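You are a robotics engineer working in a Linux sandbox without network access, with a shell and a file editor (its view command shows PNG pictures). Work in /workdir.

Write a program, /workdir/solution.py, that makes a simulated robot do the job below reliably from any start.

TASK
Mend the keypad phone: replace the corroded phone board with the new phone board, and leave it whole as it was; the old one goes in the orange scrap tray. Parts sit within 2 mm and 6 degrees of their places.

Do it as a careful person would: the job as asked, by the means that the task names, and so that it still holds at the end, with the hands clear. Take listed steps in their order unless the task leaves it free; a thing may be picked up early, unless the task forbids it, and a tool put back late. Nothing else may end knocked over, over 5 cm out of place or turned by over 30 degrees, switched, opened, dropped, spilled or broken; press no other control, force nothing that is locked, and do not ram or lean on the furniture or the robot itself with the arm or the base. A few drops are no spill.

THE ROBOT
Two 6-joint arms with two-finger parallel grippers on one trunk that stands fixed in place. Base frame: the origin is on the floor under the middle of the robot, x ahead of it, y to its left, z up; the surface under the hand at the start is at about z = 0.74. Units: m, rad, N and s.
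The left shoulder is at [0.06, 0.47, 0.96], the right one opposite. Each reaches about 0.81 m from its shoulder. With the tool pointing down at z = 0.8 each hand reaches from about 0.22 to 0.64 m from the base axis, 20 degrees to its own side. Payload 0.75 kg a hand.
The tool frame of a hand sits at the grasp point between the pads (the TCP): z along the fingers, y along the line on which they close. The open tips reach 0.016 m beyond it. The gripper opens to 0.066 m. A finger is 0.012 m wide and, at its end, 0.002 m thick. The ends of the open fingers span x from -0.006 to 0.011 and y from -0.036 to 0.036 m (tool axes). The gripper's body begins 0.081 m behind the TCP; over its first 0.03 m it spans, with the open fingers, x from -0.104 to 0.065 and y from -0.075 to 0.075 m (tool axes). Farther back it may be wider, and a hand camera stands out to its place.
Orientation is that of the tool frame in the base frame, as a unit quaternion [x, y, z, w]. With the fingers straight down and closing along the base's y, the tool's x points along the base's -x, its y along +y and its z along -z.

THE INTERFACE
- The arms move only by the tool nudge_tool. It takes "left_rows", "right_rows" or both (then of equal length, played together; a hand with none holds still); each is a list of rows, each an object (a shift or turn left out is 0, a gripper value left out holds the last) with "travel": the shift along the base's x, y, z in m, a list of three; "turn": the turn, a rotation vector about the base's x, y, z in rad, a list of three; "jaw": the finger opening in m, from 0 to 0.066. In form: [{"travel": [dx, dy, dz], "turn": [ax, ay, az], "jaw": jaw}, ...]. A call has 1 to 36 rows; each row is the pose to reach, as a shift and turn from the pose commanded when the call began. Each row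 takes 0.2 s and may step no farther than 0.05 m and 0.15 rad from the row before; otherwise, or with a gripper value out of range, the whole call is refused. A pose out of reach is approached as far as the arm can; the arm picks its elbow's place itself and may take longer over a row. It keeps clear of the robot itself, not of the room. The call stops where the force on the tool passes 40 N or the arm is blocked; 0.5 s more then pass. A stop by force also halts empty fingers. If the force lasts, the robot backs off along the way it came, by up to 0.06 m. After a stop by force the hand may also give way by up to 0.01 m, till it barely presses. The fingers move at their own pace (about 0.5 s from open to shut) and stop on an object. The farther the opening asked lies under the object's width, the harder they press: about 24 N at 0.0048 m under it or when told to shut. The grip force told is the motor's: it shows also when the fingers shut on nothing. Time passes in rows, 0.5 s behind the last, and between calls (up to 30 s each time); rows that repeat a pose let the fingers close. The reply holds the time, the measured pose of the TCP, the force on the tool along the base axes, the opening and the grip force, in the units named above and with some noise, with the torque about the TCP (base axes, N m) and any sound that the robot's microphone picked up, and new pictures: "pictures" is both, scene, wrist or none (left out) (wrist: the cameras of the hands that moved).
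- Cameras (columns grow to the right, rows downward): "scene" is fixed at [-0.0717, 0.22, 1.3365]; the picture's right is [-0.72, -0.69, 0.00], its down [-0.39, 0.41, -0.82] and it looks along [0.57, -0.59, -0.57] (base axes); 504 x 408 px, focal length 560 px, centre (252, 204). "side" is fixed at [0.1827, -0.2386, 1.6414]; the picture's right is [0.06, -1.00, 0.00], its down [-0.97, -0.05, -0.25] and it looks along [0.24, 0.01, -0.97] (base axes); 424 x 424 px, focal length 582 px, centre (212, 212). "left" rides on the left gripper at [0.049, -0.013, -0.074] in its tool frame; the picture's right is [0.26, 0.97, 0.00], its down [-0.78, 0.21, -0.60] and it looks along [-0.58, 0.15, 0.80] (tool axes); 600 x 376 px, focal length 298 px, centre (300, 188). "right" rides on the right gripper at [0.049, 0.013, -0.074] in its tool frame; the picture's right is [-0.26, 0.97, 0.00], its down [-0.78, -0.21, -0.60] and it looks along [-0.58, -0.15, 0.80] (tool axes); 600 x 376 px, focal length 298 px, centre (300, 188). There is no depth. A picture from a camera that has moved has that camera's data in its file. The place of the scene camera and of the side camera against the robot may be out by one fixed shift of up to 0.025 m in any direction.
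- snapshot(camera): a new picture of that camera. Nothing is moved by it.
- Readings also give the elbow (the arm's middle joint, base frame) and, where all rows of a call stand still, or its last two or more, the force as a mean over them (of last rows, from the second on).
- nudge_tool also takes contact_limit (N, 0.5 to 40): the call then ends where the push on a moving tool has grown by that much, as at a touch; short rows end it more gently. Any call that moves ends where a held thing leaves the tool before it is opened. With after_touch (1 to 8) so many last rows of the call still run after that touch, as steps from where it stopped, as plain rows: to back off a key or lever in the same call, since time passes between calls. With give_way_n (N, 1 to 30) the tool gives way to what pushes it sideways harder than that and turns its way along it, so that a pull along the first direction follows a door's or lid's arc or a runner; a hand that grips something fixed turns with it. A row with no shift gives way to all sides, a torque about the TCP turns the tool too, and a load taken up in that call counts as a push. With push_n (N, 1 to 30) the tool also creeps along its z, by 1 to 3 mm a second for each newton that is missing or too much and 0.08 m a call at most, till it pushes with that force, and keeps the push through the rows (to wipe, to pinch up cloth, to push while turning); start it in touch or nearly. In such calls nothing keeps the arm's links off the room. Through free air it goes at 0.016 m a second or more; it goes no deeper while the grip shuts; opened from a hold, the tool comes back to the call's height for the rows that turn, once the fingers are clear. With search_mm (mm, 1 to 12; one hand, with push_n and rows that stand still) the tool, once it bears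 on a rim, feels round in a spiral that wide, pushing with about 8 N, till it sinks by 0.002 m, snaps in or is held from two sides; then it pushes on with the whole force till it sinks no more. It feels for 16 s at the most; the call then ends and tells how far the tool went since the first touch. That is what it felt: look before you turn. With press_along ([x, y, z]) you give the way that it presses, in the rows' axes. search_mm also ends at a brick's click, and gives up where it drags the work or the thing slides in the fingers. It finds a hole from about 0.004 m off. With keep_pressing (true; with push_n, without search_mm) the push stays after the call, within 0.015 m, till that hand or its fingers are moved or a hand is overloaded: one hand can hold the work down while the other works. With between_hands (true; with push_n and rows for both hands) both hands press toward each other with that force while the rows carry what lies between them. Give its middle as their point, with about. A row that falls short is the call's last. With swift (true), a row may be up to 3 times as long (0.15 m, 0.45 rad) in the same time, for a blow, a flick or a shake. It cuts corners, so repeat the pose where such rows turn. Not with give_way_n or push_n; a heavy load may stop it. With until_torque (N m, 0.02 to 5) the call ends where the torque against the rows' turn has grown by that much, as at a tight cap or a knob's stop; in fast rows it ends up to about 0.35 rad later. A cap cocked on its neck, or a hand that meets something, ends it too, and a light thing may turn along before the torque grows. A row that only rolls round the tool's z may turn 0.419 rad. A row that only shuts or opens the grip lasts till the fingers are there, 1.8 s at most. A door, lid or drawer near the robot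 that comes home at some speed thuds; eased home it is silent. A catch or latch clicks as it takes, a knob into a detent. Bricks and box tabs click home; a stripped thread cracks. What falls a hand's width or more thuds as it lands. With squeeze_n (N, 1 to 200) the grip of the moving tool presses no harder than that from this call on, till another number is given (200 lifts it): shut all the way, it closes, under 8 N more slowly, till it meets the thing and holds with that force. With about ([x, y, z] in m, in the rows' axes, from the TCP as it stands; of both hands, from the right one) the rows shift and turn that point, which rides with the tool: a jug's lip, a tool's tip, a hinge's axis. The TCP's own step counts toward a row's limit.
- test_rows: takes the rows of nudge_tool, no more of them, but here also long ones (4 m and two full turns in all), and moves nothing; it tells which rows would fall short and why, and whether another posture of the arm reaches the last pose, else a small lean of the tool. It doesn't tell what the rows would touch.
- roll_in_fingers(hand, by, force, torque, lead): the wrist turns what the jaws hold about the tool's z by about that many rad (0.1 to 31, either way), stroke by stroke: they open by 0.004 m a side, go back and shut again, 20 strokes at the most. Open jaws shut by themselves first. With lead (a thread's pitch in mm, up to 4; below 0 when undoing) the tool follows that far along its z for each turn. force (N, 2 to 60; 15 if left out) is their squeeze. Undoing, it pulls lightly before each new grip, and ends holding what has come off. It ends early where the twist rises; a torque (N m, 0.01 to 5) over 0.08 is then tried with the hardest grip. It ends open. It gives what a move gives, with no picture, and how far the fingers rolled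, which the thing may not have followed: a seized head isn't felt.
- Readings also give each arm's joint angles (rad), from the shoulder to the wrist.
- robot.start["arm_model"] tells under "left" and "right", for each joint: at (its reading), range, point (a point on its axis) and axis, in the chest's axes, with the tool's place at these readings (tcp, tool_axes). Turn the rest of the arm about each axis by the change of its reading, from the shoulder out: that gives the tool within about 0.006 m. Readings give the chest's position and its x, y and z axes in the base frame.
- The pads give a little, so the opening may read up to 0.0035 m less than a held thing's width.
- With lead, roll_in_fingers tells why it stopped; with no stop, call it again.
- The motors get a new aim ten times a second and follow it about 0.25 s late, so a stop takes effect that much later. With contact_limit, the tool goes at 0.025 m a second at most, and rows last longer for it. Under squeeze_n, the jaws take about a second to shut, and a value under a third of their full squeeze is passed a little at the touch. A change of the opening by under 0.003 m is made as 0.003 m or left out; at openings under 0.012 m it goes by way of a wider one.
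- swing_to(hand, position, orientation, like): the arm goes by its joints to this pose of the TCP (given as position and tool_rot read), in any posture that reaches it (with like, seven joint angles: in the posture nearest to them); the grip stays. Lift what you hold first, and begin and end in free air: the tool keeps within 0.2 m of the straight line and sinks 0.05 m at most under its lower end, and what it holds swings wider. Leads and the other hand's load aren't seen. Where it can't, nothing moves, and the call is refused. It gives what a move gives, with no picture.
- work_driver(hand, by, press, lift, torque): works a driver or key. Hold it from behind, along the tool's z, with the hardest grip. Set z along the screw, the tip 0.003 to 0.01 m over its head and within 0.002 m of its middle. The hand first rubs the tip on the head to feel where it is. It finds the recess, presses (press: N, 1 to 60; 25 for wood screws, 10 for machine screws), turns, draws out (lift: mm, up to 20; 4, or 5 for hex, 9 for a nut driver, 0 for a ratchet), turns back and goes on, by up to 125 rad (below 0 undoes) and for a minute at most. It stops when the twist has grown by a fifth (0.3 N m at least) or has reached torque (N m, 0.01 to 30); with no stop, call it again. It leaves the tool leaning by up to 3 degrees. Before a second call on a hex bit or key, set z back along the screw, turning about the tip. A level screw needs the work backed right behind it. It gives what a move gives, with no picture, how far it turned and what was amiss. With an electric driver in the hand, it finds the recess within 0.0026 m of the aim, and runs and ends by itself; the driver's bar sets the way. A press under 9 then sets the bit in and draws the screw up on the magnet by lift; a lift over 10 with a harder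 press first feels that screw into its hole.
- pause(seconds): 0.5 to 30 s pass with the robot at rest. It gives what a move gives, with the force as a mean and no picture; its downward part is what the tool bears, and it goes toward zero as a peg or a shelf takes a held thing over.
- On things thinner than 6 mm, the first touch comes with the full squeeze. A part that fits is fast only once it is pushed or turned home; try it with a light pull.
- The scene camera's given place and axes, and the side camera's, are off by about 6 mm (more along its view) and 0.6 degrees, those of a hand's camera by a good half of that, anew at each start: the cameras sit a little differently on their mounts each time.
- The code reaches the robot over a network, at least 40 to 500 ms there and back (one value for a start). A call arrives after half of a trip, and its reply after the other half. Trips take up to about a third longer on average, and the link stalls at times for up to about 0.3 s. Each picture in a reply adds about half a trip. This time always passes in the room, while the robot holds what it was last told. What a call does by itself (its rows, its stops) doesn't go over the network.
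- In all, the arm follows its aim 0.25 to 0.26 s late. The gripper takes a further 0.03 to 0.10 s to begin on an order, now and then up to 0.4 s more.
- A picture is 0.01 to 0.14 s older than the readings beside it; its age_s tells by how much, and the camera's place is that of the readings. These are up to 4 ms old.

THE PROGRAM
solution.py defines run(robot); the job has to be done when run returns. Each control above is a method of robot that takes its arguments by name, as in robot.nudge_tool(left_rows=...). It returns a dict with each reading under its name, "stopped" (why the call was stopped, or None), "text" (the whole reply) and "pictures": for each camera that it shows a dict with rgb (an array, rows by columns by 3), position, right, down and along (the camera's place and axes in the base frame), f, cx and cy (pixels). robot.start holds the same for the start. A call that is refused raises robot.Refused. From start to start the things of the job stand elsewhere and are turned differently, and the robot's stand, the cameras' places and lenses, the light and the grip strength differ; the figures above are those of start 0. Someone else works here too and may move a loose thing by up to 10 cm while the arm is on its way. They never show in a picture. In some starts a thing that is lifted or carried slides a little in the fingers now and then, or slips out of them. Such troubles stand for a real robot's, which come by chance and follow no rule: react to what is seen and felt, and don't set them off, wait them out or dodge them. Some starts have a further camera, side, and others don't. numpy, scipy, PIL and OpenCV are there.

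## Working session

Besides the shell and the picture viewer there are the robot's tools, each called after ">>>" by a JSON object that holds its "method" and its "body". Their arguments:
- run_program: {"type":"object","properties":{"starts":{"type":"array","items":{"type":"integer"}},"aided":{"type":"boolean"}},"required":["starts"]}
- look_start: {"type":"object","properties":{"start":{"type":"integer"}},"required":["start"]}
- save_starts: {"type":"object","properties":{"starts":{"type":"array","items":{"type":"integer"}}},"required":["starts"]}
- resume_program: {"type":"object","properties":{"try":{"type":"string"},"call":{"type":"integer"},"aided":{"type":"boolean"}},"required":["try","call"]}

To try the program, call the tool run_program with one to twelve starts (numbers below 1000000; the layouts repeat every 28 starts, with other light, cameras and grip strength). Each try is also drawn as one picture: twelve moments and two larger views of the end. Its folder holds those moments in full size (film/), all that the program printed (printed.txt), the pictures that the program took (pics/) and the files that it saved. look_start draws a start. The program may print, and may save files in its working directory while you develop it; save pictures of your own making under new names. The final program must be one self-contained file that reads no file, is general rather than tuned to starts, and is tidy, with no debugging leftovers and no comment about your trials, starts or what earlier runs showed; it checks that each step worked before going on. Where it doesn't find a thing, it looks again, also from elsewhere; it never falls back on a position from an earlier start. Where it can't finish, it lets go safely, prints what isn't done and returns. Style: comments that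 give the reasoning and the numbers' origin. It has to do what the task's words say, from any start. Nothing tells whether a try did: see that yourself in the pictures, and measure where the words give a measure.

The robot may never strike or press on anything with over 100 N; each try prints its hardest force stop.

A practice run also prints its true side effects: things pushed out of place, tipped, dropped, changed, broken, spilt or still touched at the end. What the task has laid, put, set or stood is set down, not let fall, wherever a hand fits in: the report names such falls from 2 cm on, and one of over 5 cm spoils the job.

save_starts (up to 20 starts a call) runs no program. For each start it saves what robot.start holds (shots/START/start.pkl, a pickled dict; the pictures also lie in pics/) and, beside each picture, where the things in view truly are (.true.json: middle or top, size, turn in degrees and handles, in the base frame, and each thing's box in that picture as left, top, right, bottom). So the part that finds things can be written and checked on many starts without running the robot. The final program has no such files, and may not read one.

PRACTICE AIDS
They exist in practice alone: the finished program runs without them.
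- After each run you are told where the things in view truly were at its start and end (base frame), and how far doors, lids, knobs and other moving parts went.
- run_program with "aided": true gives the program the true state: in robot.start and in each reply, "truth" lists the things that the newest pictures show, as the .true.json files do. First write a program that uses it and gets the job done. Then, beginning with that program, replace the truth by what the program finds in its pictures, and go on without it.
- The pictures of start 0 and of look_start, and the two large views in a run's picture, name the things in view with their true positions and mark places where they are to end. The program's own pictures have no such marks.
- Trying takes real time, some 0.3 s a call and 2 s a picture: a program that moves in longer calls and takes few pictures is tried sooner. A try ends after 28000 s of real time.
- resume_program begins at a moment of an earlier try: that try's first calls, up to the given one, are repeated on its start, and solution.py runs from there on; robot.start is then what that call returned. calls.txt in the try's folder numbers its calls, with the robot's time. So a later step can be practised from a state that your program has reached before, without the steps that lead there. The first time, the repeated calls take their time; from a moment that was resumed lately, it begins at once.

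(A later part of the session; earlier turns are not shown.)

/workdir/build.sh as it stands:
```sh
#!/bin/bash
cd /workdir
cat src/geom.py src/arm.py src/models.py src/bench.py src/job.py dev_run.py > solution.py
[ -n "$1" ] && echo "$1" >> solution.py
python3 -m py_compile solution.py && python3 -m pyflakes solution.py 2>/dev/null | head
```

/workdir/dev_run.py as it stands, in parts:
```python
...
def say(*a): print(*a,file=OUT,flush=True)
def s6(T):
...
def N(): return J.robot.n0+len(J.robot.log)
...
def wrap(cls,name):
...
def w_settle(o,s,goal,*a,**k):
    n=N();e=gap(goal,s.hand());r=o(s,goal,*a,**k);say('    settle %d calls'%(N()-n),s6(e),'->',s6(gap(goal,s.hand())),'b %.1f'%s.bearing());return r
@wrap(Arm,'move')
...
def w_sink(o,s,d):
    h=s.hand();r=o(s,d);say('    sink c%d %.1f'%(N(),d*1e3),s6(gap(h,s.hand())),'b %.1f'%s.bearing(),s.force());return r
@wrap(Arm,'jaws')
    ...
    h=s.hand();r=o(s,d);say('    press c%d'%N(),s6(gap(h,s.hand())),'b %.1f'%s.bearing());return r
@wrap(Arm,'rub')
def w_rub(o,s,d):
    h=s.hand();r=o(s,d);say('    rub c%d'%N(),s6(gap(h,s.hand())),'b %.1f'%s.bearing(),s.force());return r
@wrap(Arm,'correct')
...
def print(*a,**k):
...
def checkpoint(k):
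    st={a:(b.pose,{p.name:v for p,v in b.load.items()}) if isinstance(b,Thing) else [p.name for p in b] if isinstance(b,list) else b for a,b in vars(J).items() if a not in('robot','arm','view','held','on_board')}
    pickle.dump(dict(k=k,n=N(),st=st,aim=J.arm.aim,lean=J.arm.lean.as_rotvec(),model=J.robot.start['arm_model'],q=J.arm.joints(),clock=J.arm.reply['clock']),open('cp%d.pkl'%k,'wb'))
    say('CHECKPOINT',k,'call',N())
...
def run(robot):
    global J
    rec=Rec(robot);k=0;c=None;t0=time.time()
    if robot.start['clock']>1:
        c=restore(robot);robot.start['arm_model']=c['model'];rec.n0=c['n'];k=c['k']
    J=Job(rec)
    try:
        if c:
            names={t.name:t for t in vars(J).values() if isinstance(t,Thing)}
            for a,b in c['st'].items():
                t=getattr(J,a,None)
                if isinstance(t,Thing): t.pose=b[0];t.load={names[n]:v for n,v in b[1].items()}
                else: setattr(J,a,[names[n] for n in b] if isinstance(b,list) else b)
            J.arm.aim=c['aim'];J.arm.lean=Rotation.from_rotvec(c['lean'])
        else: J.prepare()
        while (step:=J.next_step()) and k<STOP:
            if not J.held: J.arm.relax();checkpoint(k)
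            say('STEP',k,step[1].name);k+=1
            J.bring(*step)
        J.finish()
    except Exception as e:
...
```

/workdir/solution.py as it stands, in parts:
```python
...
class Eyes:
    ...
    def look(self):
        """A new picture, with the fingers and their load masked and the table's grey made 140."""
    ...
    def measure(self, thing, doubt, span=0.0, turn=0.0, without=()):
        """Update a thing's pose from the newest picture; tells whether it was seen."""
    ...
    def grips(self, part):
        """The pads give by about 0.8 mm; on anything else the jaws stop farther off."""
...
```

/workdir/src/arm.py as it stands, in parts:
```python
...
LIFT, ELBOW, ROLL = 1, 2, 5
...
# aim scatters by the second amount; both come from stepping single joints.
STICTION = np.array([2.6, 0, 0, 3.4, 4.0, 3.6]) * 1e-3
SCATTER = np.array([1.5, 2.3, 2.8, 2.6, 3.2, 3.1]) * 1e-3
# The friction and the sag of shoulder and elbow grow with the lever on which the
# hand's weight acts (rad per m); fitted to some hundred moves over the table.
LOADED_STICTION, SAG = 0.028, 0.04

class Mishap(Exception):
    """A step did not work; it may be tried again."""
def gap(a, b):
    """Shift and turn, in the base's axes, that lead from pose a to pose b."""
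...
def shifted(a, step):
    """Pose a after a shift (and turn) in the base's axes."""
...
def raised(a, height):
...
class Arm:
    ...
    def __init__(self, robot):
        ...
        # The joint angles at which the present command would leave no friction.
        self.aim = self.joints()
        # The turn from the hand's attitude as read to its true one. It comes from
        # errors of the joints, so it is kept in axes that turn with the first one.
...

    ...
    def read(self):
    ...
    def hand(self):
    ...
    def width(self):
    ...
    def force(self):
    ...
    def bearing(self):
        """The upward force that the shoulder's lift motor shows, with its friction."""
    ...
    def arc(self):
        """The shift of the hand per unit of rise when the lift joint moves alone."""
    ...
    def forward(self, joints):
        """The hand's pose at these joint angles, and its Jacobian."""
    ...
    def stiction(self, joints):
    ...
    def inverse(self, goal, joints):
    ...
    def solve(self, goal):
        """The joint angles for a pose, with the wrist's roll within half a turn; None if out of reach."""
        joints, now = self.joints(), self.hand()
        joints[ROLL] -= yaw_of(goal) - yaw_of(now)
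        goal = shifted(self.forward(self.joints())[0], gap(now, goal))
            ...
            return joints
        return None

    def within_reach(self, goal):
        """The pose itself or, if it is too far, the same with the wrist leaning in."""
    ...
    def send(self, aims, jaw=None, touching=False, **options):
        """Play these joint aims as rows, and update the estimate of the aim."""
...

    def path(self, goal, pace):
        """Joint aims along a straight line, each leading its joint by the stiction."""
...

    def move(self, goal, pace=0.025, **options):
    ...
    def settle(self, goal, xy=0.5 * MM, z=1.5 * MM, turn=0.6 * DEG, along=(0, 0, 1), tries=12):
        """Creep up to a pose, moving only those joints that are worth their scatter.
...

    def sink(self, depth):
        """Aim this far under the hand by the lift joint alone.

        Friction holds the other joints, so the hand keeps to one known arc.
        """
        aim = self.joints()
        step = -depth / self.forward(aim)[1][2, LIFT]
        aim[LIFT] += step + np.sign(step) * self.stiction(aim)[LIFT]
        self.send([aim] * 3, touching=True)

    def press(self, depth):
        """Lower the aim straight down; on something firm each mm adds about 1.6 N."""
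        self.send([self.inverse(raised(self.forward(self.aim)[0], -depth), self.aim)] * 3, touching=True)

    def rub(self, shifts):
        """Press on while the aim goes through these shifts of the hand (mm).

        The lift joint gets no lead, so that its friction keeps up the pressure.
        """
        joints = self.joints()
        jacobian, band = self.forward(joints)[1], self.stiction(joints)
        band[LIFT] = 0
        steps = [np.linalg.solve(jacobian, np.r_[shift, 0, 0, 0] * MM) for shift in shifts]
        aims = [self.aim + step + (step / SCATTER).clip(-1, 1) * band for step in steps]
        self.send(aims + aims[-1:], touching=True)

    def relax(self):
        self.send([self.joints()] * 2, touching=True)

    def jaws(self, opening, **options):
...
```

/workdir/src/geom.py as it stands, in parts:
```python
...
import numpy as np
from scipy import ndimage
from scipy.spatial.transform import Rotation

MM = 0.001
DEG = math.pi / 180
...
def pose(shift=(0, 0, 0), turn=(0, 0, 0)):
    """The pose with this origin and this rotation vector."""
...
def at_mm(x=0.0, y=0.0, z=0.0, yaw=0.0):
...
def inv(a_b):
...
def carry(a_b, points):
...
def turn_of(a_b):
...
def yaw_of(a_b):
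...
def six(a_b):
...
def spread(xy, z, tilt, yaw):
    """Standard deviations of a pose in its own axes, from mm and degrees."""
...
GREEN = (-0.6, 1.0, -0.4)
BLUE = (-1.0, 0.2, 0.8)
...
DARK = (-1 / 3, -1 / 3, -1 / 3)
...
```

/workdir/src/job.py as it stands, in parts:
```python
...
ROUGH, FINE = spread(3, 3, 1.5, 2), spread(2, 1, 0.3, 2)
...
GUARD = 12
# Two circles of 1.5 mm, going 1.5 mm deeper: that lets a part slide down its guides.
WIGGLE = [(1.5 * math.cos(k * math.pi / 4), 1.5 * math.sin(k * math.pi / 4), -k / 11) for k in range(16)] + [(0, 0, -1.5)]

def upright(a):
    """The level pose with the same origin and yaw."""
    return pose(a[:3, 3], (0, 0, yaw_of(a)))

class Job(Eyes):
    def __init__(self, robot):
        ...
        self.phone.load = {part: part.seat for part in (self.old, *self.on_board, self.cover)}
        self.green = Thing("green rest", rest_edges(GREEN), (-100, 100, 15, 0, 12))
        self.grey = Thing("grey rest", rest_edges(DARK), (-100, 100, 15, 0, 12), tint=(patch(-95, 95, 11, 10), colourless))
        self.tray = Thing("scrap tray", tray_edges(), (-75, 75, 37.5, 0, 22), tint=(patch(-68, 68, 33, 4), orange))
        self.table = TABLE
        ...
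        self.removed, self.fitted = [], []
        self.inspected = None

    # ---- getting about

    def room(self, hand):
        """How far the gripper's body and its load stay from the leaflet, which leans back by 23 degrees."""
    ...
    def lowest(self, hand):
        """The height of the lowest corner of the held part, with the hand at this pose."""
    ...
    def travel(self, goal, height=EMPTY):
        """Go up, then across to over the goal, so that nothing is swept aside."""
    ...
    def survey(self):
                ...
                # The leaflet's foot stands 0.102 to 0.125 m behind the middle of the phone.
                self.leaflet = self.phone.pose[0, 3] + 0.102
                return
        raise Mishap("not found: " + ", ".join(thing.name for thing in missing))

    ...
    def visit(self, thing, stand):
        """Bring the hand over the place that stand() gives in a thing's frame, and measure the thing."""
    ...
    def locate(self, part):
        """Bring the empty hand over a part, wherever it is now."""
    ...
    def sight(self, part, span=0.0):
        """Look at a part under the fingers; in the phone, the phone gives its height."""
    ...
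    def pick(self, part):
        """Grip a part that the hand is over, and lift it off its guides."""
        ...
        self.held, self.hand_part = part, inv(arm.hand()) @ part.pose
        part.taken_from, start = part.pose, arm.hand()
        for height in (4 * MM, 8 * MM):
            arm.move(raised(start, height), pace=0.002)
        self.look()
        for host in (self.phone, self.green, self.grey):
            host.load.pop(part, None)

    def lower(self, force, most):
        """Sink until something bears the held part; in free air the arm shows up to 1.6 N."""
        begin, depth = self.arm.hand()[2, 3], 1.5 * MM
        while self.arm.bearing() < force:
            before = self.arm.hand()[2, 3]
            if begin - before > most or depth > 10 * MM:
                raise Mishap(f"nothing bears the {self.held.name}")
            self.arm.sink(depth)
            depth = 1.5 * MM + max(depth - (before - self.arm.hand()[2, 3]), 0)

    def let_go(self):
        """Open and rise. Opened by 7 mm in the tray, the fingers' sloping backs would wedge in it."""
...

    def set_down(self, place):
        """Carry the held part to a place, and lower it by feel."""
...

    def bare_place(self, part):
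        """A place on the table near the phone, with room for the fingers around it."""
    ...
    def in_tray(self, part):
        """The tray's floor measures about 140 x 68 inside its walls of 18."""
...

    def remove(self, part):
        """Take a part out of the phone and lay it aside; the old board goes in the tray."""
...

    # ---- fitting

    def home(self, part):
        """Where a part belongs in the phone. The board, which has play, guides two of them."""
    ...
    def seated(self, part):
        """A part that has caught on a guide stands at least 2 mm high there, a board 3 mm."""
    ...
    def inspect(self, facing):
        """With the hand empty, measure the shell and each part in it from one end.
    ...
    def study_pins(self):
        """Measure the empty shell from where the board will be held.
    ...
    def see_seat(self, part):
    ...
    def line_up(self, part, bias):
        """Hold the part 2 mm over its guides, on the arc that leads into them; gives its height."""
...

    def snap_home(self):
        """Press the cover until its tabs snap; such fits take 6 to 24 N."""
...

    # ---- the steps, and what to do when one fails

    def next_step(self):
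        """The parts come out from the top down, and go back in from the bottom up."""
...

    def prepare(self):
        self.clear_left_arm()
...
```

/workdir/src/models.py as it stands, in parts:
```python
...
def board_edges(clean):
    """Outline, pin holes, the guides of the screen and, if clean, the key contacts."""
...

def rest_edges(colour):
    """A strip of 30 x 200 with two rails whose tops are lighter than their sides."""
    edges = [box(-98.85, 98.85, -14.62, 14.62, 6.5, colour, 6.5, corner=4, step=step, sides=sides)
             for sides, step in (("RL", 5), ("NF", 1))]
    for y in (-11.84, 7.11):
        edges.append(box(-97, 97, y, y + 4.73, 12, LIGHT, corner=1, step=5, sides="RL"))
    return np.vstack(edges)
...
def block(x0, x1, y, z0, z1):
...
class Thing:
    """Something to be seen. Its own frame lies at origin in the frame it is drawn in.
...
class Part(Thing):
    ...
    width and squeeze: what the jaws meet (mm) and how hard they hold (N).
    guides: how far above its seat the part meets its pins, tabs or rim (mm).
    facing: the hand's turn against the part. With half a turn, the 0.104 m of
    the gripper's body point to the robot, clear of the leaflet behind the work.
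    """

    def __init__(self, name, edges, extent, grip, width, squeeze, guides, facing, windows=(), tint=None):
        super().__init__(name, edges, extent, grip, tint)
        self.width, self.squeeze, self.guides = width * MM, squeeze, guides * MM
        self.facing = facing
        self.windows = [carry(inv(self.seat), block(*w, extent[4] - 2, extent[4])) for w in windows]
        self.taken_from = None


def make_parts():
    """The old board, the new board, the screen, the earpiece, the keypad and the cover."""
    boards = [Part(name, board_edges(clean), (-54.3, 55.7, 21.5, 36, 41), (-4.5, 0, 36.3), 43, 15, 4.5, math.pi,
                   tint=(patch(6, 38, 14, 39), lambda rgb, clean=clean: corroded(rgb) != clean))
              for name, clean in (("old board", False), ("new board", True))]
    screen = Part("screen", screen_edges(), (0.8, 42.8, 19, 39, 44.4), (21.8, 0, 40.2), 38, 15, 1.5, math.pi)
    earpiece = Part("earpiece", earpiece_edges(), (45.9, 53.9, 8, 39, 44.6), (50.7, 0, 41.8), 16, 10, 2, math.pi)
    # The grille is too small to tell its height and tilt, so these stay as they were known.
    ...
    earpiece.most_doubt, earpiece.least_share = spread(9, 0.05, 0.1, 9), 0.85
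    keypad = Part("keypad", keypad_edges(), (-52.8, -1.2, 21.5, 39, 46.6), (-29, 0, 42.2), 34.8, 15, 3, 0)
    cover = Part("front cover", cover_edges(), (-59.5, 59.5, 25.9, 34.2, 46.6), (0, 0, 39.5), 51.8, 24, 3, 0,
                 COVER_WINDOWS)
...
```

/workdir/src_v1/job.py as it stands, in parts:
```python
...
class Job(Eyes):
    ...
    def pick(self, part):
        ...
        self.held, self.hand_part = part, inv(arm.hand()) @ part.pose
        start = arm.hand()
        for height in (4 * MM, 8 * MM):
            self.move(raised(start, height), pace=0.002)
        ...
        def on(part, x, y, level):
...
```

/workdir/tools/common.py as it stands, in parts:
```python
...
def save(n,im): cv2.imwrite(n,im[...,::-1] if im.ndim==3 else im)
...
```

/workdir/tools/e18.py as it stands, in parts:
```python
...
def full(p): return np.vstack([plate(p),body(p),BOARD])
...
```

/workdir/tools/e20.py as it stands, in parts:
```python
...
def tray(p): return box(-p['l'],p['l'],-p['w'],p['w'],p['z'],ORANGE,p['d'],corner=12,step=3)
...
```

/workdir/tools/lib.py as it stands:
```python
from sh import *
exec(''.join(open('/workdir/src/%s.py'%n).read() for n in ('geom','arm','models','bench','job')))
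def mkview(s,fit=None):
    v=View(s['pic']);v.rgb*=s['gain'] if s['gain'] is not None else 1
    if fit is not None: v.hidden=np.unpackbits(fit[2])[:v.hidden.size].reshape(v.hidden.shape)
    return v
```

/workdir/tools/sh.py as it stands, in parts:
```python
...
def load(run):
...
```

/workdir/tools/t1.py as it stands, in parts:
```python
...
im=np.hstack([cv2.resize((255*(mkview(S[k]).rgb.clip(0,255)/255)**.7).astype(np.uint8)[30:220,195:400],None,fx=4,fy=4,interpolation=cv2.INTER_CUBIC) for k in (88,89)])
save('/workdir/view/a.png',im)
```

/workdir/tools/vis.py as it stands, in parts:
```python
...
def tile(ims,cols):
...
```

```bash
cd /workdir && cp -r src src_v2
python3 - <<'E'
import re
p='/workdir/src/arm.py';s=open(p).read()
s=s.replace('''STICTION = np.array([2.6, 0, 0, 3.4, 4.0, 3.6]) * 1e-3
SCATTER = np.array([1.5, 2.3, 2.8, 2.6, 3.2, 3.1]) * 1e-3''','''STICTION = np.array([2.55, 0, 0, 2.9, 2.6, 3.0]) * 1e-3
SCATTER = np.array([1.5, 2.8, 3.3, 2.4, 3.1, 3.0]) * 1e-3
ENCODER_STEP = 1.53e-3''')
s=s.replace('LOADED_STICTION, SAG = 0.028, 0.04','LOADED_STICTION, SAG = 0.027, 0.04')
s=s.replace('''        self.aim = self.joints()
        # The turn''','''        self.aim, self.aim_variance = self.joints(), np.full(6, 1e-4)
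        self.sounds = []
        # The turn''')
a=s.index('        now = self.joints()\n        if self.reply["stopped"] or');b=s.index('    def path(')
s=s[:a]+'''        if self.reply.get("heard"):
            self.sounds.append(self.reply["heard"])
        # A long move changes the sag by about 0.4 % of its length.
        self.aim_variance += 2e-4 ** 2 + (0.004 * np.linalg.norm(aims[-1] - self.aim)) ** 2
        self.aim = aims[-1]
        if self.reply["stopped"] or "out of reach" in self.reply["text"]:
            self.aim, self.aim_variance = self.joints(), np.full(6, 1e-4)
        elif not touching:
            self.learn_aim(self.joints() - before)
        if self.reply["stopped"]:
            raise Mishap("a move was stopped: " + self.reply["stopped"])

    def learn_aim(self, went):
        """A Kalman filter for each joint's aim.

        A joint that moved trails its aim by its stiction. One that stood still
        only tells that its aim is no farther than that, which cuts off the
        tail of the estimate.
        """
        slack, moved = self.aim - self.joints(), abs(went) > ENCODER_STEP / 2
        side = np.sign(np.where(moved, went, slack))
        sigma = np.sqrt(self.aim_variance + (1.35 * SCATTER) ** 2)
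        excess = (side * slack - self.stiction(self.joints()) - ~moved * ENCODER_STEP / 2) / sigma
        tail = math.sqrt(2 / math.pi) / special.erfcx(excess.clip(-20) / math.sqrt(2))
        self.aim = self.aim - side * np.where(moved, excess, tail) * self.aim_variance / sigma
        self.aim_variance *= 1 - np.where(moved, 1, tail * (tail - excess)) * self.aim_variance / sigma ** 2

'''+s[b:]
a=s.index('    def sink(');b=s.index('    def relax(')
s=s[:a]+'''    def sink(self, depth):
        """Aim this far under the hand by the lift joint alone.

        Friction holds the other joints, so the hand keeps to one known arc.
        """
        aim = self.joints()
        step = -depth / self.forward(aim)[1][2, LIFT]
        aim[LIFT] += step + np.sign(step) * self.stiction(aim)[LIFT]
        self.send([aim] * 3, touching=True)

    def deepen(self, depth):
        """Lower the aim farther along that arc."""
        step = -depth / self.forward(self.aim)[1][2, LIFT]
        self.send([self.aim + step * np.eye(6)[LIFT]] * 3, touching=True)

    def press(self, depth):
        """Lower the aim straight down; on something firm each mm adds about 1.6 N."""
        self.send([self.inverse(raised(self.forward(self.aim)[0], -depth), self.aim)] * 3, touching=True)

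    def slide(self, shift):
        """Aim sideways, while the lift joint keeps up its pressure."""
        joints = self.joints()
        step = np.linalg.solve(self.forward(joints)[1], np.r_[shift[:2], 0, 0, 0, 0])
        aim = joints + step + (step / SCATTER).clip(-1, 1) * self.stiction(joints)
        aim[LIFT] = self.aim[LIFT] + step[LIFT]
        self.send([aim] * 3, touching=True)

'''+s[b:]
open(p,'w').write(s)
p='/workdir/src/geom.py';s=open(p).read()
s=s.replace('from scipy import ndimage\n','from scipy import ndimage, special\n');open(p,'w').write(s)

p='/workdir/src/models.py';s=open(p).read()
s=s.replace('''    guides: how far above its seat the part meets its pins, tabs or rim (mm).
''','''    guides: how far above its seat the part meets its pins, tabs or rim (mm).
    slack: how much lower the finger ends may reach before they land in the phone (mm).
''')
s=s.replace('squeeze, guides, facing, windows','squeeze, guides, slack, facing, windows')
s=s.replace('''        self.width, self.squeeze, self.guides = width * MM, squeeze, guides * MM
        self.facing = facing
''','''        self.width, self.guides, self.slack = width * MM, guides * MM, slack * MM
        self.squeeze, self.facing = squeeze, facing
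''').replace('''        self.taken_from = None
''','')
s=s.replace('43, 15, 4.5, math.pi','43, 24, 4.5, 2.8, math.pi').replace('38, 15, 1.5, math.pi','38, 15, 1.5, 1.6, math.pi').replace('16, 10, 2, math.pi','16, 10, 2, 1.6, math.pi').replace('34.8, 15, 3, 0)','34.8, 15, 3, 3, 0)').replace('51.8, 24, 3, 0,','51.8, 24, 3, 4.5, 0,')
open(p,'w').write(s)

p='/workdir/src/job.py';s=open(p).read()
a=s.index('# Two circles');b=s.index('\n\ndef upright')
s=s[:a]+s[b:].lstrip('\n').join(['\n\n',''])
s=s.replace('''        self.tray = Thing(''','''        self.blue = Thing("blue rest", rest_edges(BLUE), (-100, 100, 15, 0, 12))
        self.tray = Thing(''')
s=s.replace('''        self.inspected = None

    # ---- getting''','''        self.inspected, self.snapped = None, False

    # ---- getting''')
s=s.replace('''                self.leaflet = self.phone.pose[0, 3] + 0.102
''','''                self.leaflet = self.phone.pose[0, 3] + 0.102
                self.blue.pose = self.new.pose @ at_mm(4.5, 0, self.new.bottom / MM - 12)
''')
s=s.replace('''        part.taken_from, start = part.pose, arm.hand()
''','''        start = arm.hand()
''').replace('for host in (self.phone, self.green, self.grey):','for host in (self.phone, self.green, self.grey, self.blue):')
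a=s.index('    def lower(');b=s.index('    def let_go(')
s=s[:a]+'''    def lower(self, force, most):
        """Sink on until something bears the hand; in free air the arm shows up to 1.6 N."""
        for _ in range(round(most / (1.5 * MM))):
            if self.arm.bearing() > force:
                return
            self.arm.deepen(1.5 * MM)
        raise Mishap("the hand meets nothing where it should")

'''+s[b:]
a=s.index('    def set_down(');b=s.index('    def bare_place(')
s=s[:a]+'''    def bringing(self, place):
        """The hand's pose that brings its load to a place, leaning by 8 degrees at most."""
        goal = place @ inv(self.hand_part)
        lean = np.cross(goal[:3, 2], (0, 0, 1))
        goal = shifted(goal, np.r_[0, 0, 0, lean * (1 - 8 * DEG / max(np.linalg.norm(lean), 8 * DEG))])
        return shifted(goal, (min(self.room(goal), 0), 0, 0))

    def set_down(self, place):
        """Carry the held part to a place, and lower it by feel."""
        arm = self.arm
        goal = arm.within_reach(raised(self.bringing(place), 10 * MM))
        goal = raised(goal, place[2, 3] + self.held.bottom - self.lowest(goal))
        self.travel(goal)
        arm.move(shifted(goal, arm.arc() * 9 * MM), pace=0.01, contact_limit=GUARD)
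        arm.settle(shifted(goal, arm.arc() * 4 * MM), xy=1 * MM, turn=1 * DEG, along=arm.arc())
        arm.sink(3 * MM)
        self.lower(2.2, 30 * MM)
        self.let_go()

'''+s[b:]
a=s.index('    def remove(');b=s.index('    # ---- fitting')
s=s[:a]+'''    def lay_aside(self, part):
        """Set the held part down on its rest; the old board goes in the tray."""
        # The host, the place along it and the height of what bears the part (mm).
        host, x, level = {self.cover: (self.green, -10, 12), self.keypad: (self.grey, -50, 12),
                          self.earpiece: (None, 0, 0), self.screen: (self.grey, 25, 12),
                          self.old: (self.tray, -4.5, 4), self.new: (self.blue, -4.5, 12)}[part]
        if host:
            spot = at_mm(x, 0, level - part.bottom / MM)
            # A held board hides what is under it, so that is viewed from aside.
            aside = at_mm(-30, 55) if part in (self.old, self.new) else np.eye(4)
            self.visit(host, lambda: spot @ at_mm(yaw=yaw_of(self.hand_part)) @ aside)
            self.set_down(upright(host.pose) @ spot)
        else:
            self.set_down(self.bare_place(part))
        if part is self.old:
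            self.travel(self.arm.hand())
        self.look()
        if not self.measure(part, ROUGH, 8 * MM, 5 * DEG) or (part is self.old and not self.in_tray(part)):
            raise Mishap(f"the {part.name} is not where it was set down")
        if host:
            host.load[part] = inv(upright(host.pose)) @ part.pose

    def remove(self, part):
        """Take a part out of the phone and lay it aside."""
        if not self.held:
            self.locate(part)
            if part is self.old and part not in self.phone.load and self.in_tray(part):
                return
            self.pick(part)
        self.lay_aside(part)

'''+s[b:]
a=s.index('    def snap_home(');b=s.index('    # ---- the steps')
s=s[:a]+'''    def check_grip(self, part):
        """A part that has slid or turned in the fingers has to be taken anew."""
        part_hand = inv(self.hand_part)
        ends = carry(part_hand, block(-4.75, 4.75, part.width / MM / 2, 0, 0))
        turn = np.linalg.norm(turn_of(at_mm(yaw=part.facing) @ part_hand))
        if ends[:, 2].min() < -part.slack or turn > 6 * DEG or abs(part_hand[0, 3]) > 5 * MM:
            raise Mishap(f"the {part.name} has shifted in the fingers")

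    def goes_in(self, part, bias):
        """Lower the part on its seat. If it stops on a guide, slide it toward the middle."""
        arm = self.arm
        arm.sink(self.line_up(part, bias) + 1.5 * MM)
        for attempt in range(4):
            self.lower(3.5, 18 * MM)
            self.see_seat(part)
            if self.seated(part):
                return True
            # Friction under the part takes up to 2 mm of the aim.
            miss = gap(part.pose, self.phone.pose @ self.home(part) @ at_mm(*bias))[:2]
            if attempt < 3:
                arm.slide(miss * (1 + (0.5 + 0.7 * attempt) * MM / np.linalg.norm(miss)))
        return False

    def insert(self, part):
        arm, phone = self.arm, self.phone
        self.check_grip(part)
        if part is self.new:
            self.travel(phone.pose @ part.seat @ inv(self.hand_part))
        else:
            self.visit(phone, lambda: self.home(part) @ inv(self.hand_part))
        self.check_grip(part)
        arm.move(raised(phone.pose @ self.home(part) @ inv(self.hand_part), part.guides + 5 * MM), pace=0.004)
        # The keypad's edge passes close by a bar of the board that has no lead-in.
        # So the board is pushed to the far end of its play, and the keypad is aimed short.
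        aim = (-0.4 * (part is self.keypad), 0)
        for bias in ((0, 0), (0, 0), (-0.8, 0), (0.8, 0), (0, 0.8), (0, -0.8)):
            if self.goes_in(part, np.add(aim, bias)):
                break
            clear = (phone.pose @ self.home(part))[2, 3] + part.bottom + part.guides + 4 * MM
            arm.move(raised(arm.hand(), max(clear - self.lowest(arm.hand()), 4 * MM)), pace=0.002)
            self.check_grip(part)
        else:
            raise Mishap(f"the {part.name} does not go into its seat")
        if part is self.new:
            arm.slide(phone.pose[:3, 0] * 2.5 * MM)
        self.let_go()
        phone.load[part] = inv(phone.pose) @ part.pose

    def fit(self, part):
        """Bring a part to its seat in the phone, and see that it lies there."""
        if self.inspected != part.facing:
            self.inspect(part.facing)
        if part is self.new and part not in self.phone.load:
            self.study_pins()
        self.locate(part)
        self.pick(part)
        self.insert(part)
        self.fitted.append(part)
        self.inspect(part.facing)

    def snap_home(self, cover):
        """Press with the shut fingers on the bridge between the cover's windows, clear of the keys.

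        Such tabs take 6 to 24 N, and between the fingers the cover slides from 19 N on.
        """
        arm = self.arm
        if self.inspected is None:
            self.inspect(cover.facing)
        bridge = at_mm(-2, 0, cover.top / MM)
        arm.move(raised(cover.pose @ bridge, 14 * MM), jaw=12 * MM, pace=0.01)
        self.sight(cover, 3 * MM)
        arm.jaws(3 * MM)
        arm.settle(shifted(cover.pose @ bridge, arm.arc() * 3 * MM), xy=0.8 * MM, along=arm.arc())
        arm.sink(4 * MM)
        self.lower(3.5, 15 * MM)
        arm.sounds.clear()
        for _ in range(24):
            arm.press(1.5 * MM)
            if arm.sounds or arm.bearing() > 24:
                break
        self.snapped = bool(arm.sounds)
        arm.move(raised(arm.hand(), 15 * MM), pace=0.003)
        if not self.snapped:
            self.fitted.remove(cover)
            raise Mishap("the front cover does not snap home")

'''+s[b:]
a=s.index('        return None\n\n    def recover');b=s.index('    def prepare(')
s=s[:a]+'''        return None if self.snapped else (self.snap_home, self.cover)

    def recover(self, action, part):
        """Get ready to try again. A part on its way in is laid aside for a new grip."""
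        arm = self.arm
        self.inspected = None
        arm.relax()
        if self.held and self.grips(self.held):
            if action == self.fit:
                self.lay_aside(self.held)
            return
        if self.held:
            part, self.held = self.held, None
            part.pose = arm.hand() @ self.hand_part
        if arm.width() < part.width + 3 * MM and action != self.snap_home:
            arm.jaws(part.width + 3.5 * MM)
        self.travel(arm.hand())

    def bring(self, action, part):
        failures = 0
        while True:
            try:
                if failures:
                    self.recover(action, part)
                    if self.next_step() != (action, part):
                        return
                action(part)
                if action == self.remove:
                    self.removed.append(part)
                return
            except Mishap as mishap:
                print(mishap)
                failures += 1
                if failures == 8:
                    raise

'''+s[b:]
open(p,'w').write(s)

p='/workdir/dev_run.py';s=open(p).read()
s=s.replace("@wrap(Arm,'rub')","@wrap(Arm,'deepen')\ndef w_deepen(o,s,d):\n    h=s.hand();r=o(s,d);say('    deepen c%d'%N(),s6(gap(h,s.hand())),'b %.1f'%s.bearing());return r\n@wrap(Arm,'slide')").replace("say('    rub c%d'%N(),s6(gap(h,s.hand())),'b %.1f'%s.bearing(),s.force())","say('    slide c%d'%N(),d[:2]*1e3,s6(gap(h,s.hand())),'b %.1f'%s.bearing())")
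s=s.replace(",'b %.1f'%s.bearing(),s.force());return r",",'b %.1f'%s.bearing());return r")
s=s.replace("aim=J.arm.aim,","aim=J.arm.aim,var=J.arm.aim_variance,").replace("J.arm.aim=c['aim'];","J.arm.aim=c['aim'];J.arm.aim_variance=c['var'];")
s=s.replace("STOP=18","STOP=24")
open(p,'w').write(s)
E
sed -n 1,22p src/job.py; ./build.sh; python3 -m pyflakes solution.py 2>&1 | head; python3 -c "import ast;ast.parse(open('/workdir/solution.py').read())"
```

```text
# ---------------------------------------------------------------- the job
# Heights over the table for crossing it. The phone, the tallest thing, stands
# 46.6 mm high, and the arm strays up to 4 mm from a path.
CARRY, EMPTY, SEEK, SURVEY = 54 * MM, 70 * MM, 130 * MM, 190 * MM
ROUGH, FINE = spread(3, 3, 1.5, 2), spread(2, 1, 0.3, 2)
# From these places of the hand the wrist camera sees the whole of the bench.
OUTLOOKS = ((0.37, -0.15), (0.37, -0.33), (0.37, -0.1), (0.37, -0.42), (0.41, -0.24), (0.33, -0.2), (0.41, -0.02))
# A descent that meets something ends at this force (N); friction shows up to 5.
GUARD = 12


def upright(a):
    """The level pose with the same origin and yaw."""
    return pose(a[:3, 3], (0, 0, yaw_of(a)))


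class Job(Eyes):
    def __init__(self, robot):
        super().__init__(robot)
        self.old, self.new, self.screen, self.earpiece, self.keypad, self.cover = make_parts()
python3.13: No module named pyflakes
```

```bash
cd /workdir/tools && cat > t2.py <<'E'
from lib import *
for run in ('022_start2','022_start3'):
    S=load(run);new=None
    for i,s in enumerate(S):
        cam=s['hand']@s['hand_cam']
        if 'pick' in s['tag'] and new is None:
            for f in s['fits']:
                if len(f[0])==len(board_edges(True)): new=cam@f[1];i0=i
        if new is not None and i>i0+1 and 'visit' in s['tag'] and i<i0+60:
            v=mkview(s,s['fits'][-1]);g=inv(cam)@new@at_mm(4.5,0,-0.3-12+0.6)
            r=v.fit(rest_edges(BLUE),g,spread(3,3,1.5,2))
            if r.hits>20: print(run,i,r.hits,'%.2f'%r.share,np.round(six(inv(g)@r.pose)/[MM,MM,MM,DEG,DEG,DEG],1))
E
python3 t2.py
```

```text
022_start2 43 26 0.17 [-0.   1.   1.6  1.1  0.2 -0.7]
022_start2 48 41 0.41 [ 0.   0.2  1.6  3.  -0.1  0.1]
022_start2 52 28 0.19 [-0.  -0.2  2.2  2.1 -0.3 -0.1]
022_start2 57 23 0.21 [ 0.   0.6 -0.  -0.3 -0.   0.2]
022_start2 61 32 0.26 [ 0.  -0.   2.   2.2 -0.2 -0. ]
022_start2 62 55 0.81 [-0.   1.9 -2.4  1.8 -0.4  0.6]
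022_start2 67 47 0.81 [-0.1  1.8 -1.3  2.6 -0.1  0. ]
022_start2 72 48 0.83 [-0.1  2.2 -2.5  2.3 -0.3 -0.1]
022_start2 77 36 0.69 [ 0.   1.1  1.   1.6  0.  -0. ]
022_start2 81 45 0.85 [-0.1  1.7 -2.3  2.1 -0.3 -0.3]
022_start3 69 23 0.15 [ 0.  -0.3 -0.1  0.5 -0.2  0.1]
022_start3 71 25 0.15 [-0.  -0.1  0.2  0.1 -0.  -2.5]
022_start3 85 28 0.17 [ 0.   0.4 -0.8  0.5  0.3 -0.1]
022_start3 90 25 0.33 [ 0.   0.6 -0.1  0.7  0.2 -0.1]
```

```bash
cd /workdir/tools && cat > t3.py <<'E'
from lib import *
S=load('022_start2');ims=[]
for i in (0,1,36,39,53,63):
    s=S[i];v=mkview(s);im=(255*(v.rgb.clip(0,255)/255)**.8).astype(np.uint8);cv2.putText(im,'%s %s'%(i,s['tag']),(3,14),0,.5,(255,255,0));ims.append(im)
save('/workdir/view/a.png',tile(ims,3))
E
python3 t3.py
```

```text
(no output)
```

View /workdir/view/a.png

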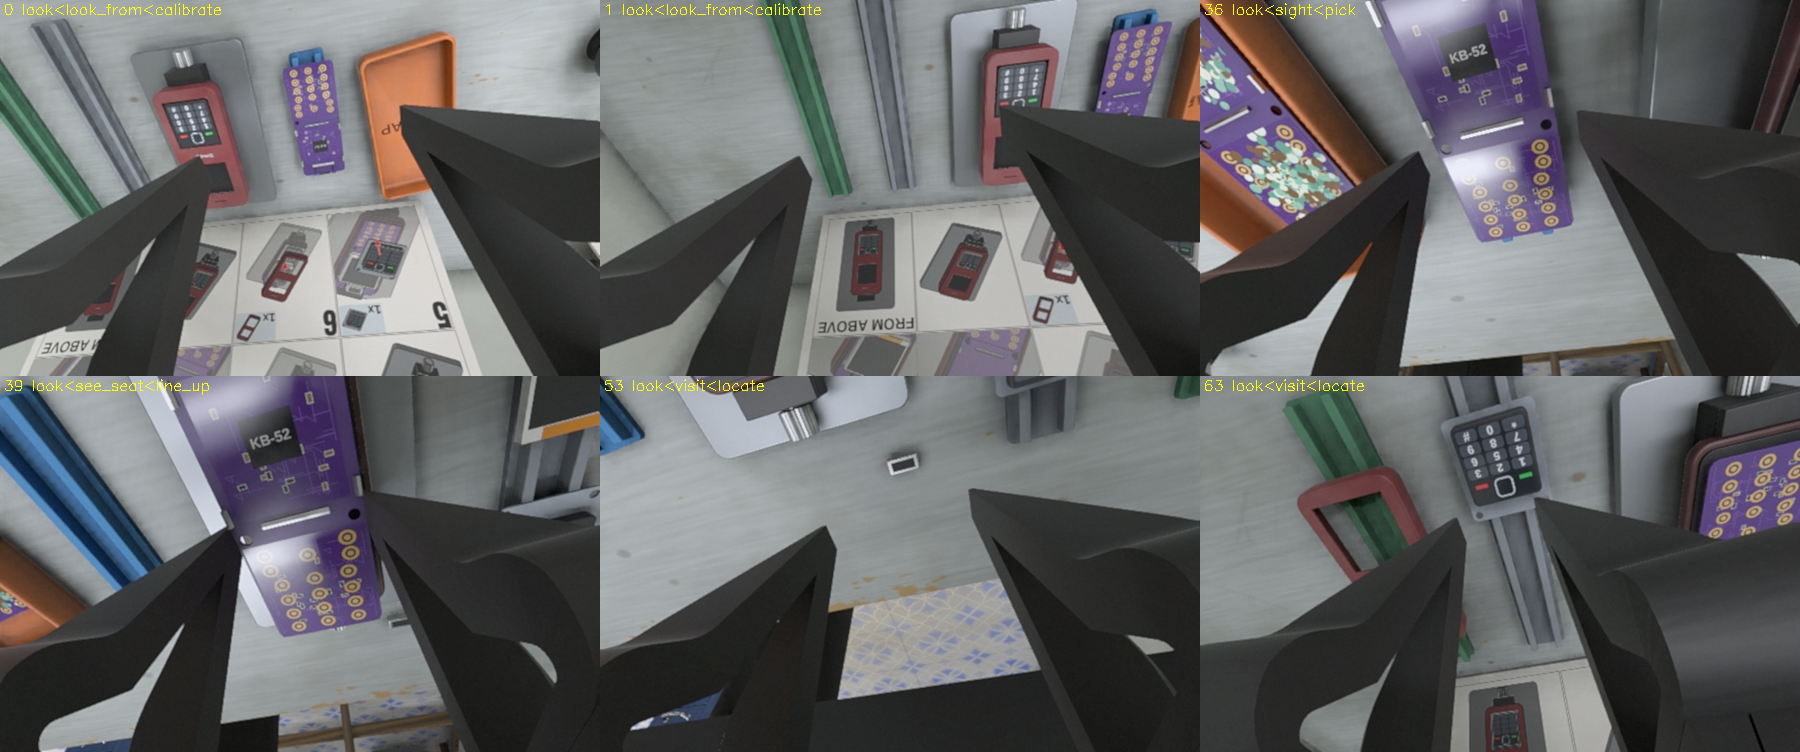

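```bash
cd /workdir && python3 - <<'E'
import json,glob
for f in sorted(glob.glob('shots/0/pics/*.true.json'))[:1]:
    d=json.load(open(f))
    for t in (d if isinstance(d,list) else d.get('things',d)):
        if 'rest' in str(t): print(t)
E
sed -i 's/^def rest_edges(colour):/def rest_edges(colour, half):/; s/A strip of 30 x 200 with two rails/A strip of 30 wide with two rails/; s/box(-98.85, 98.85, -14.62/box(1.15 - half, half - 1.15, -14.62/; s/box(-97, 97, y, y + 4.73/box(3 - half, half - 3, y, y + 4.73/' src/models.py; grep -n -A8 'def rest_edges' src/models.py
```

```text
{'name': 'blue board rest', 'centre': [0.44, -0.15, 0.746], 'size': [0.03, 0.124, 0.012], 'yaw': -89.0, 'tilt': 0, 'foot_top_z': [0.74, 0.752], 'box': [105, 21, 145, 46]}
{'name': 'grey parts rest', 'centre': [0.43, -0.35, 0.746], 'size': [0.03, 0.2, 0.012], 'yaw': -90.0, 'tilt': 0, 'foot_top_z': [0.74, 0.752]}
{'name': 'green parts rest', 'centre': [0.43, -0.425, 0.746], 'size': [0.03, 0.2, 0.012], 'yaw': -90.0, 'tilt': 0, 'foot_top_z': [0.74, 0.752]}
107:def rest_edges(colour, half):
108-    """A strip of 30 wide with two rails whose tops are lighter than their sides."""
109-    edges = [box(1.15 - half, half - 1.15, -14.62, 14.62, 6.5, colour, 6.5, corner=4, step=step, sides=sides)
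110-             for sides, step in (("RL", 5), ("NF", 1))]
111-    for y in (-11.84, 7.11):
112-        edges.append(box(3 - half, half - 3, y, y + 4.73, 12, LIGHT, corner=1, step=5, sides="RL"))
113-    return np.vstack(edges)
114-
115-
```

```bash
cd /workdir && python3 - <<'E'
p='src/job.py';s=open(p).read()
s=s.replace('rest_edges(GREEN)','rest_edges(GREEN, 100)').replace('rest_edges(DARK)','rest_edges(DARK, 100)').replace('rest_edges(BLUE), (-100, 100,','rest_edges(BLUE, 62), (-62, 62,')
s=s.replace('self.new.pose @ at_mm(4.5, 0, self.new.bottom / MM - 12)','self.new.pose @ at_mm(4.5, 0, self.new.bottom / MM - 12)')
open(p,'w').write(s)
E
sed -i 's/rest_edges(BLUE)/rest_edges(BLUE,62)/' tools/t2.py; cd tools; python3 t2.py; cd ..; ./build.sh
```

```text
022_start2 43 46 0.63 [ 1.8  0.4  1.7  1.6 -0.1 -0.1]
022_start2 48 62 0.66 [1.9 0.6 1.2 3.2 0.1 0.1]
022_start2 52 48 0.64 [ 1.8 -0.   2.2  2.2 -0.3 -0.3]
022_start2 53 25 0.93 [-0.2  0.5  0.4 -0.  -0.  -0. ]
022_start2 57 42 0.65 [ 1.8  0.3  1.8  1.6 -0.1 -0.3]
022_start2 61 52 0.63 [ 1.8 -0.1  2.   2.2 -0.3 -0. ]
022_start2 62 55 0.81 [-0.   1.8 -2.2  1.7 -0.4  0.6]
022_start2 67 45 0.76 [-0.   1.7 -1.1  2.3 -0.3  0.1]
022_start2 72 51 0.85 [-0.1  2.4 -2.9  2.5 -0.3 -0.1]
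022_start2 77 38 0.70 [-0.   1.7  0.1  1.9 -0.  -0. ]
022_start2 81 41 0.80 [-0.   1.1 -1.4  1.6 -0.1 -0.2]
022_start3 69 48 0.73 [-0.1  1.9 -2.8  0.3 -1.1 -0.6]
022_start3 71 35 0.30 [ 0.3 -0.8 -0.   0.1 -0.1 -3. ]
022_start3 85 54 0.75 [-0.3 -0.1 -0.2  0.3  0.2 -0.1]
022_start3 90 46 0.79 [ 0.2  0.4  0.   0.6  0.1 -0.2]
```

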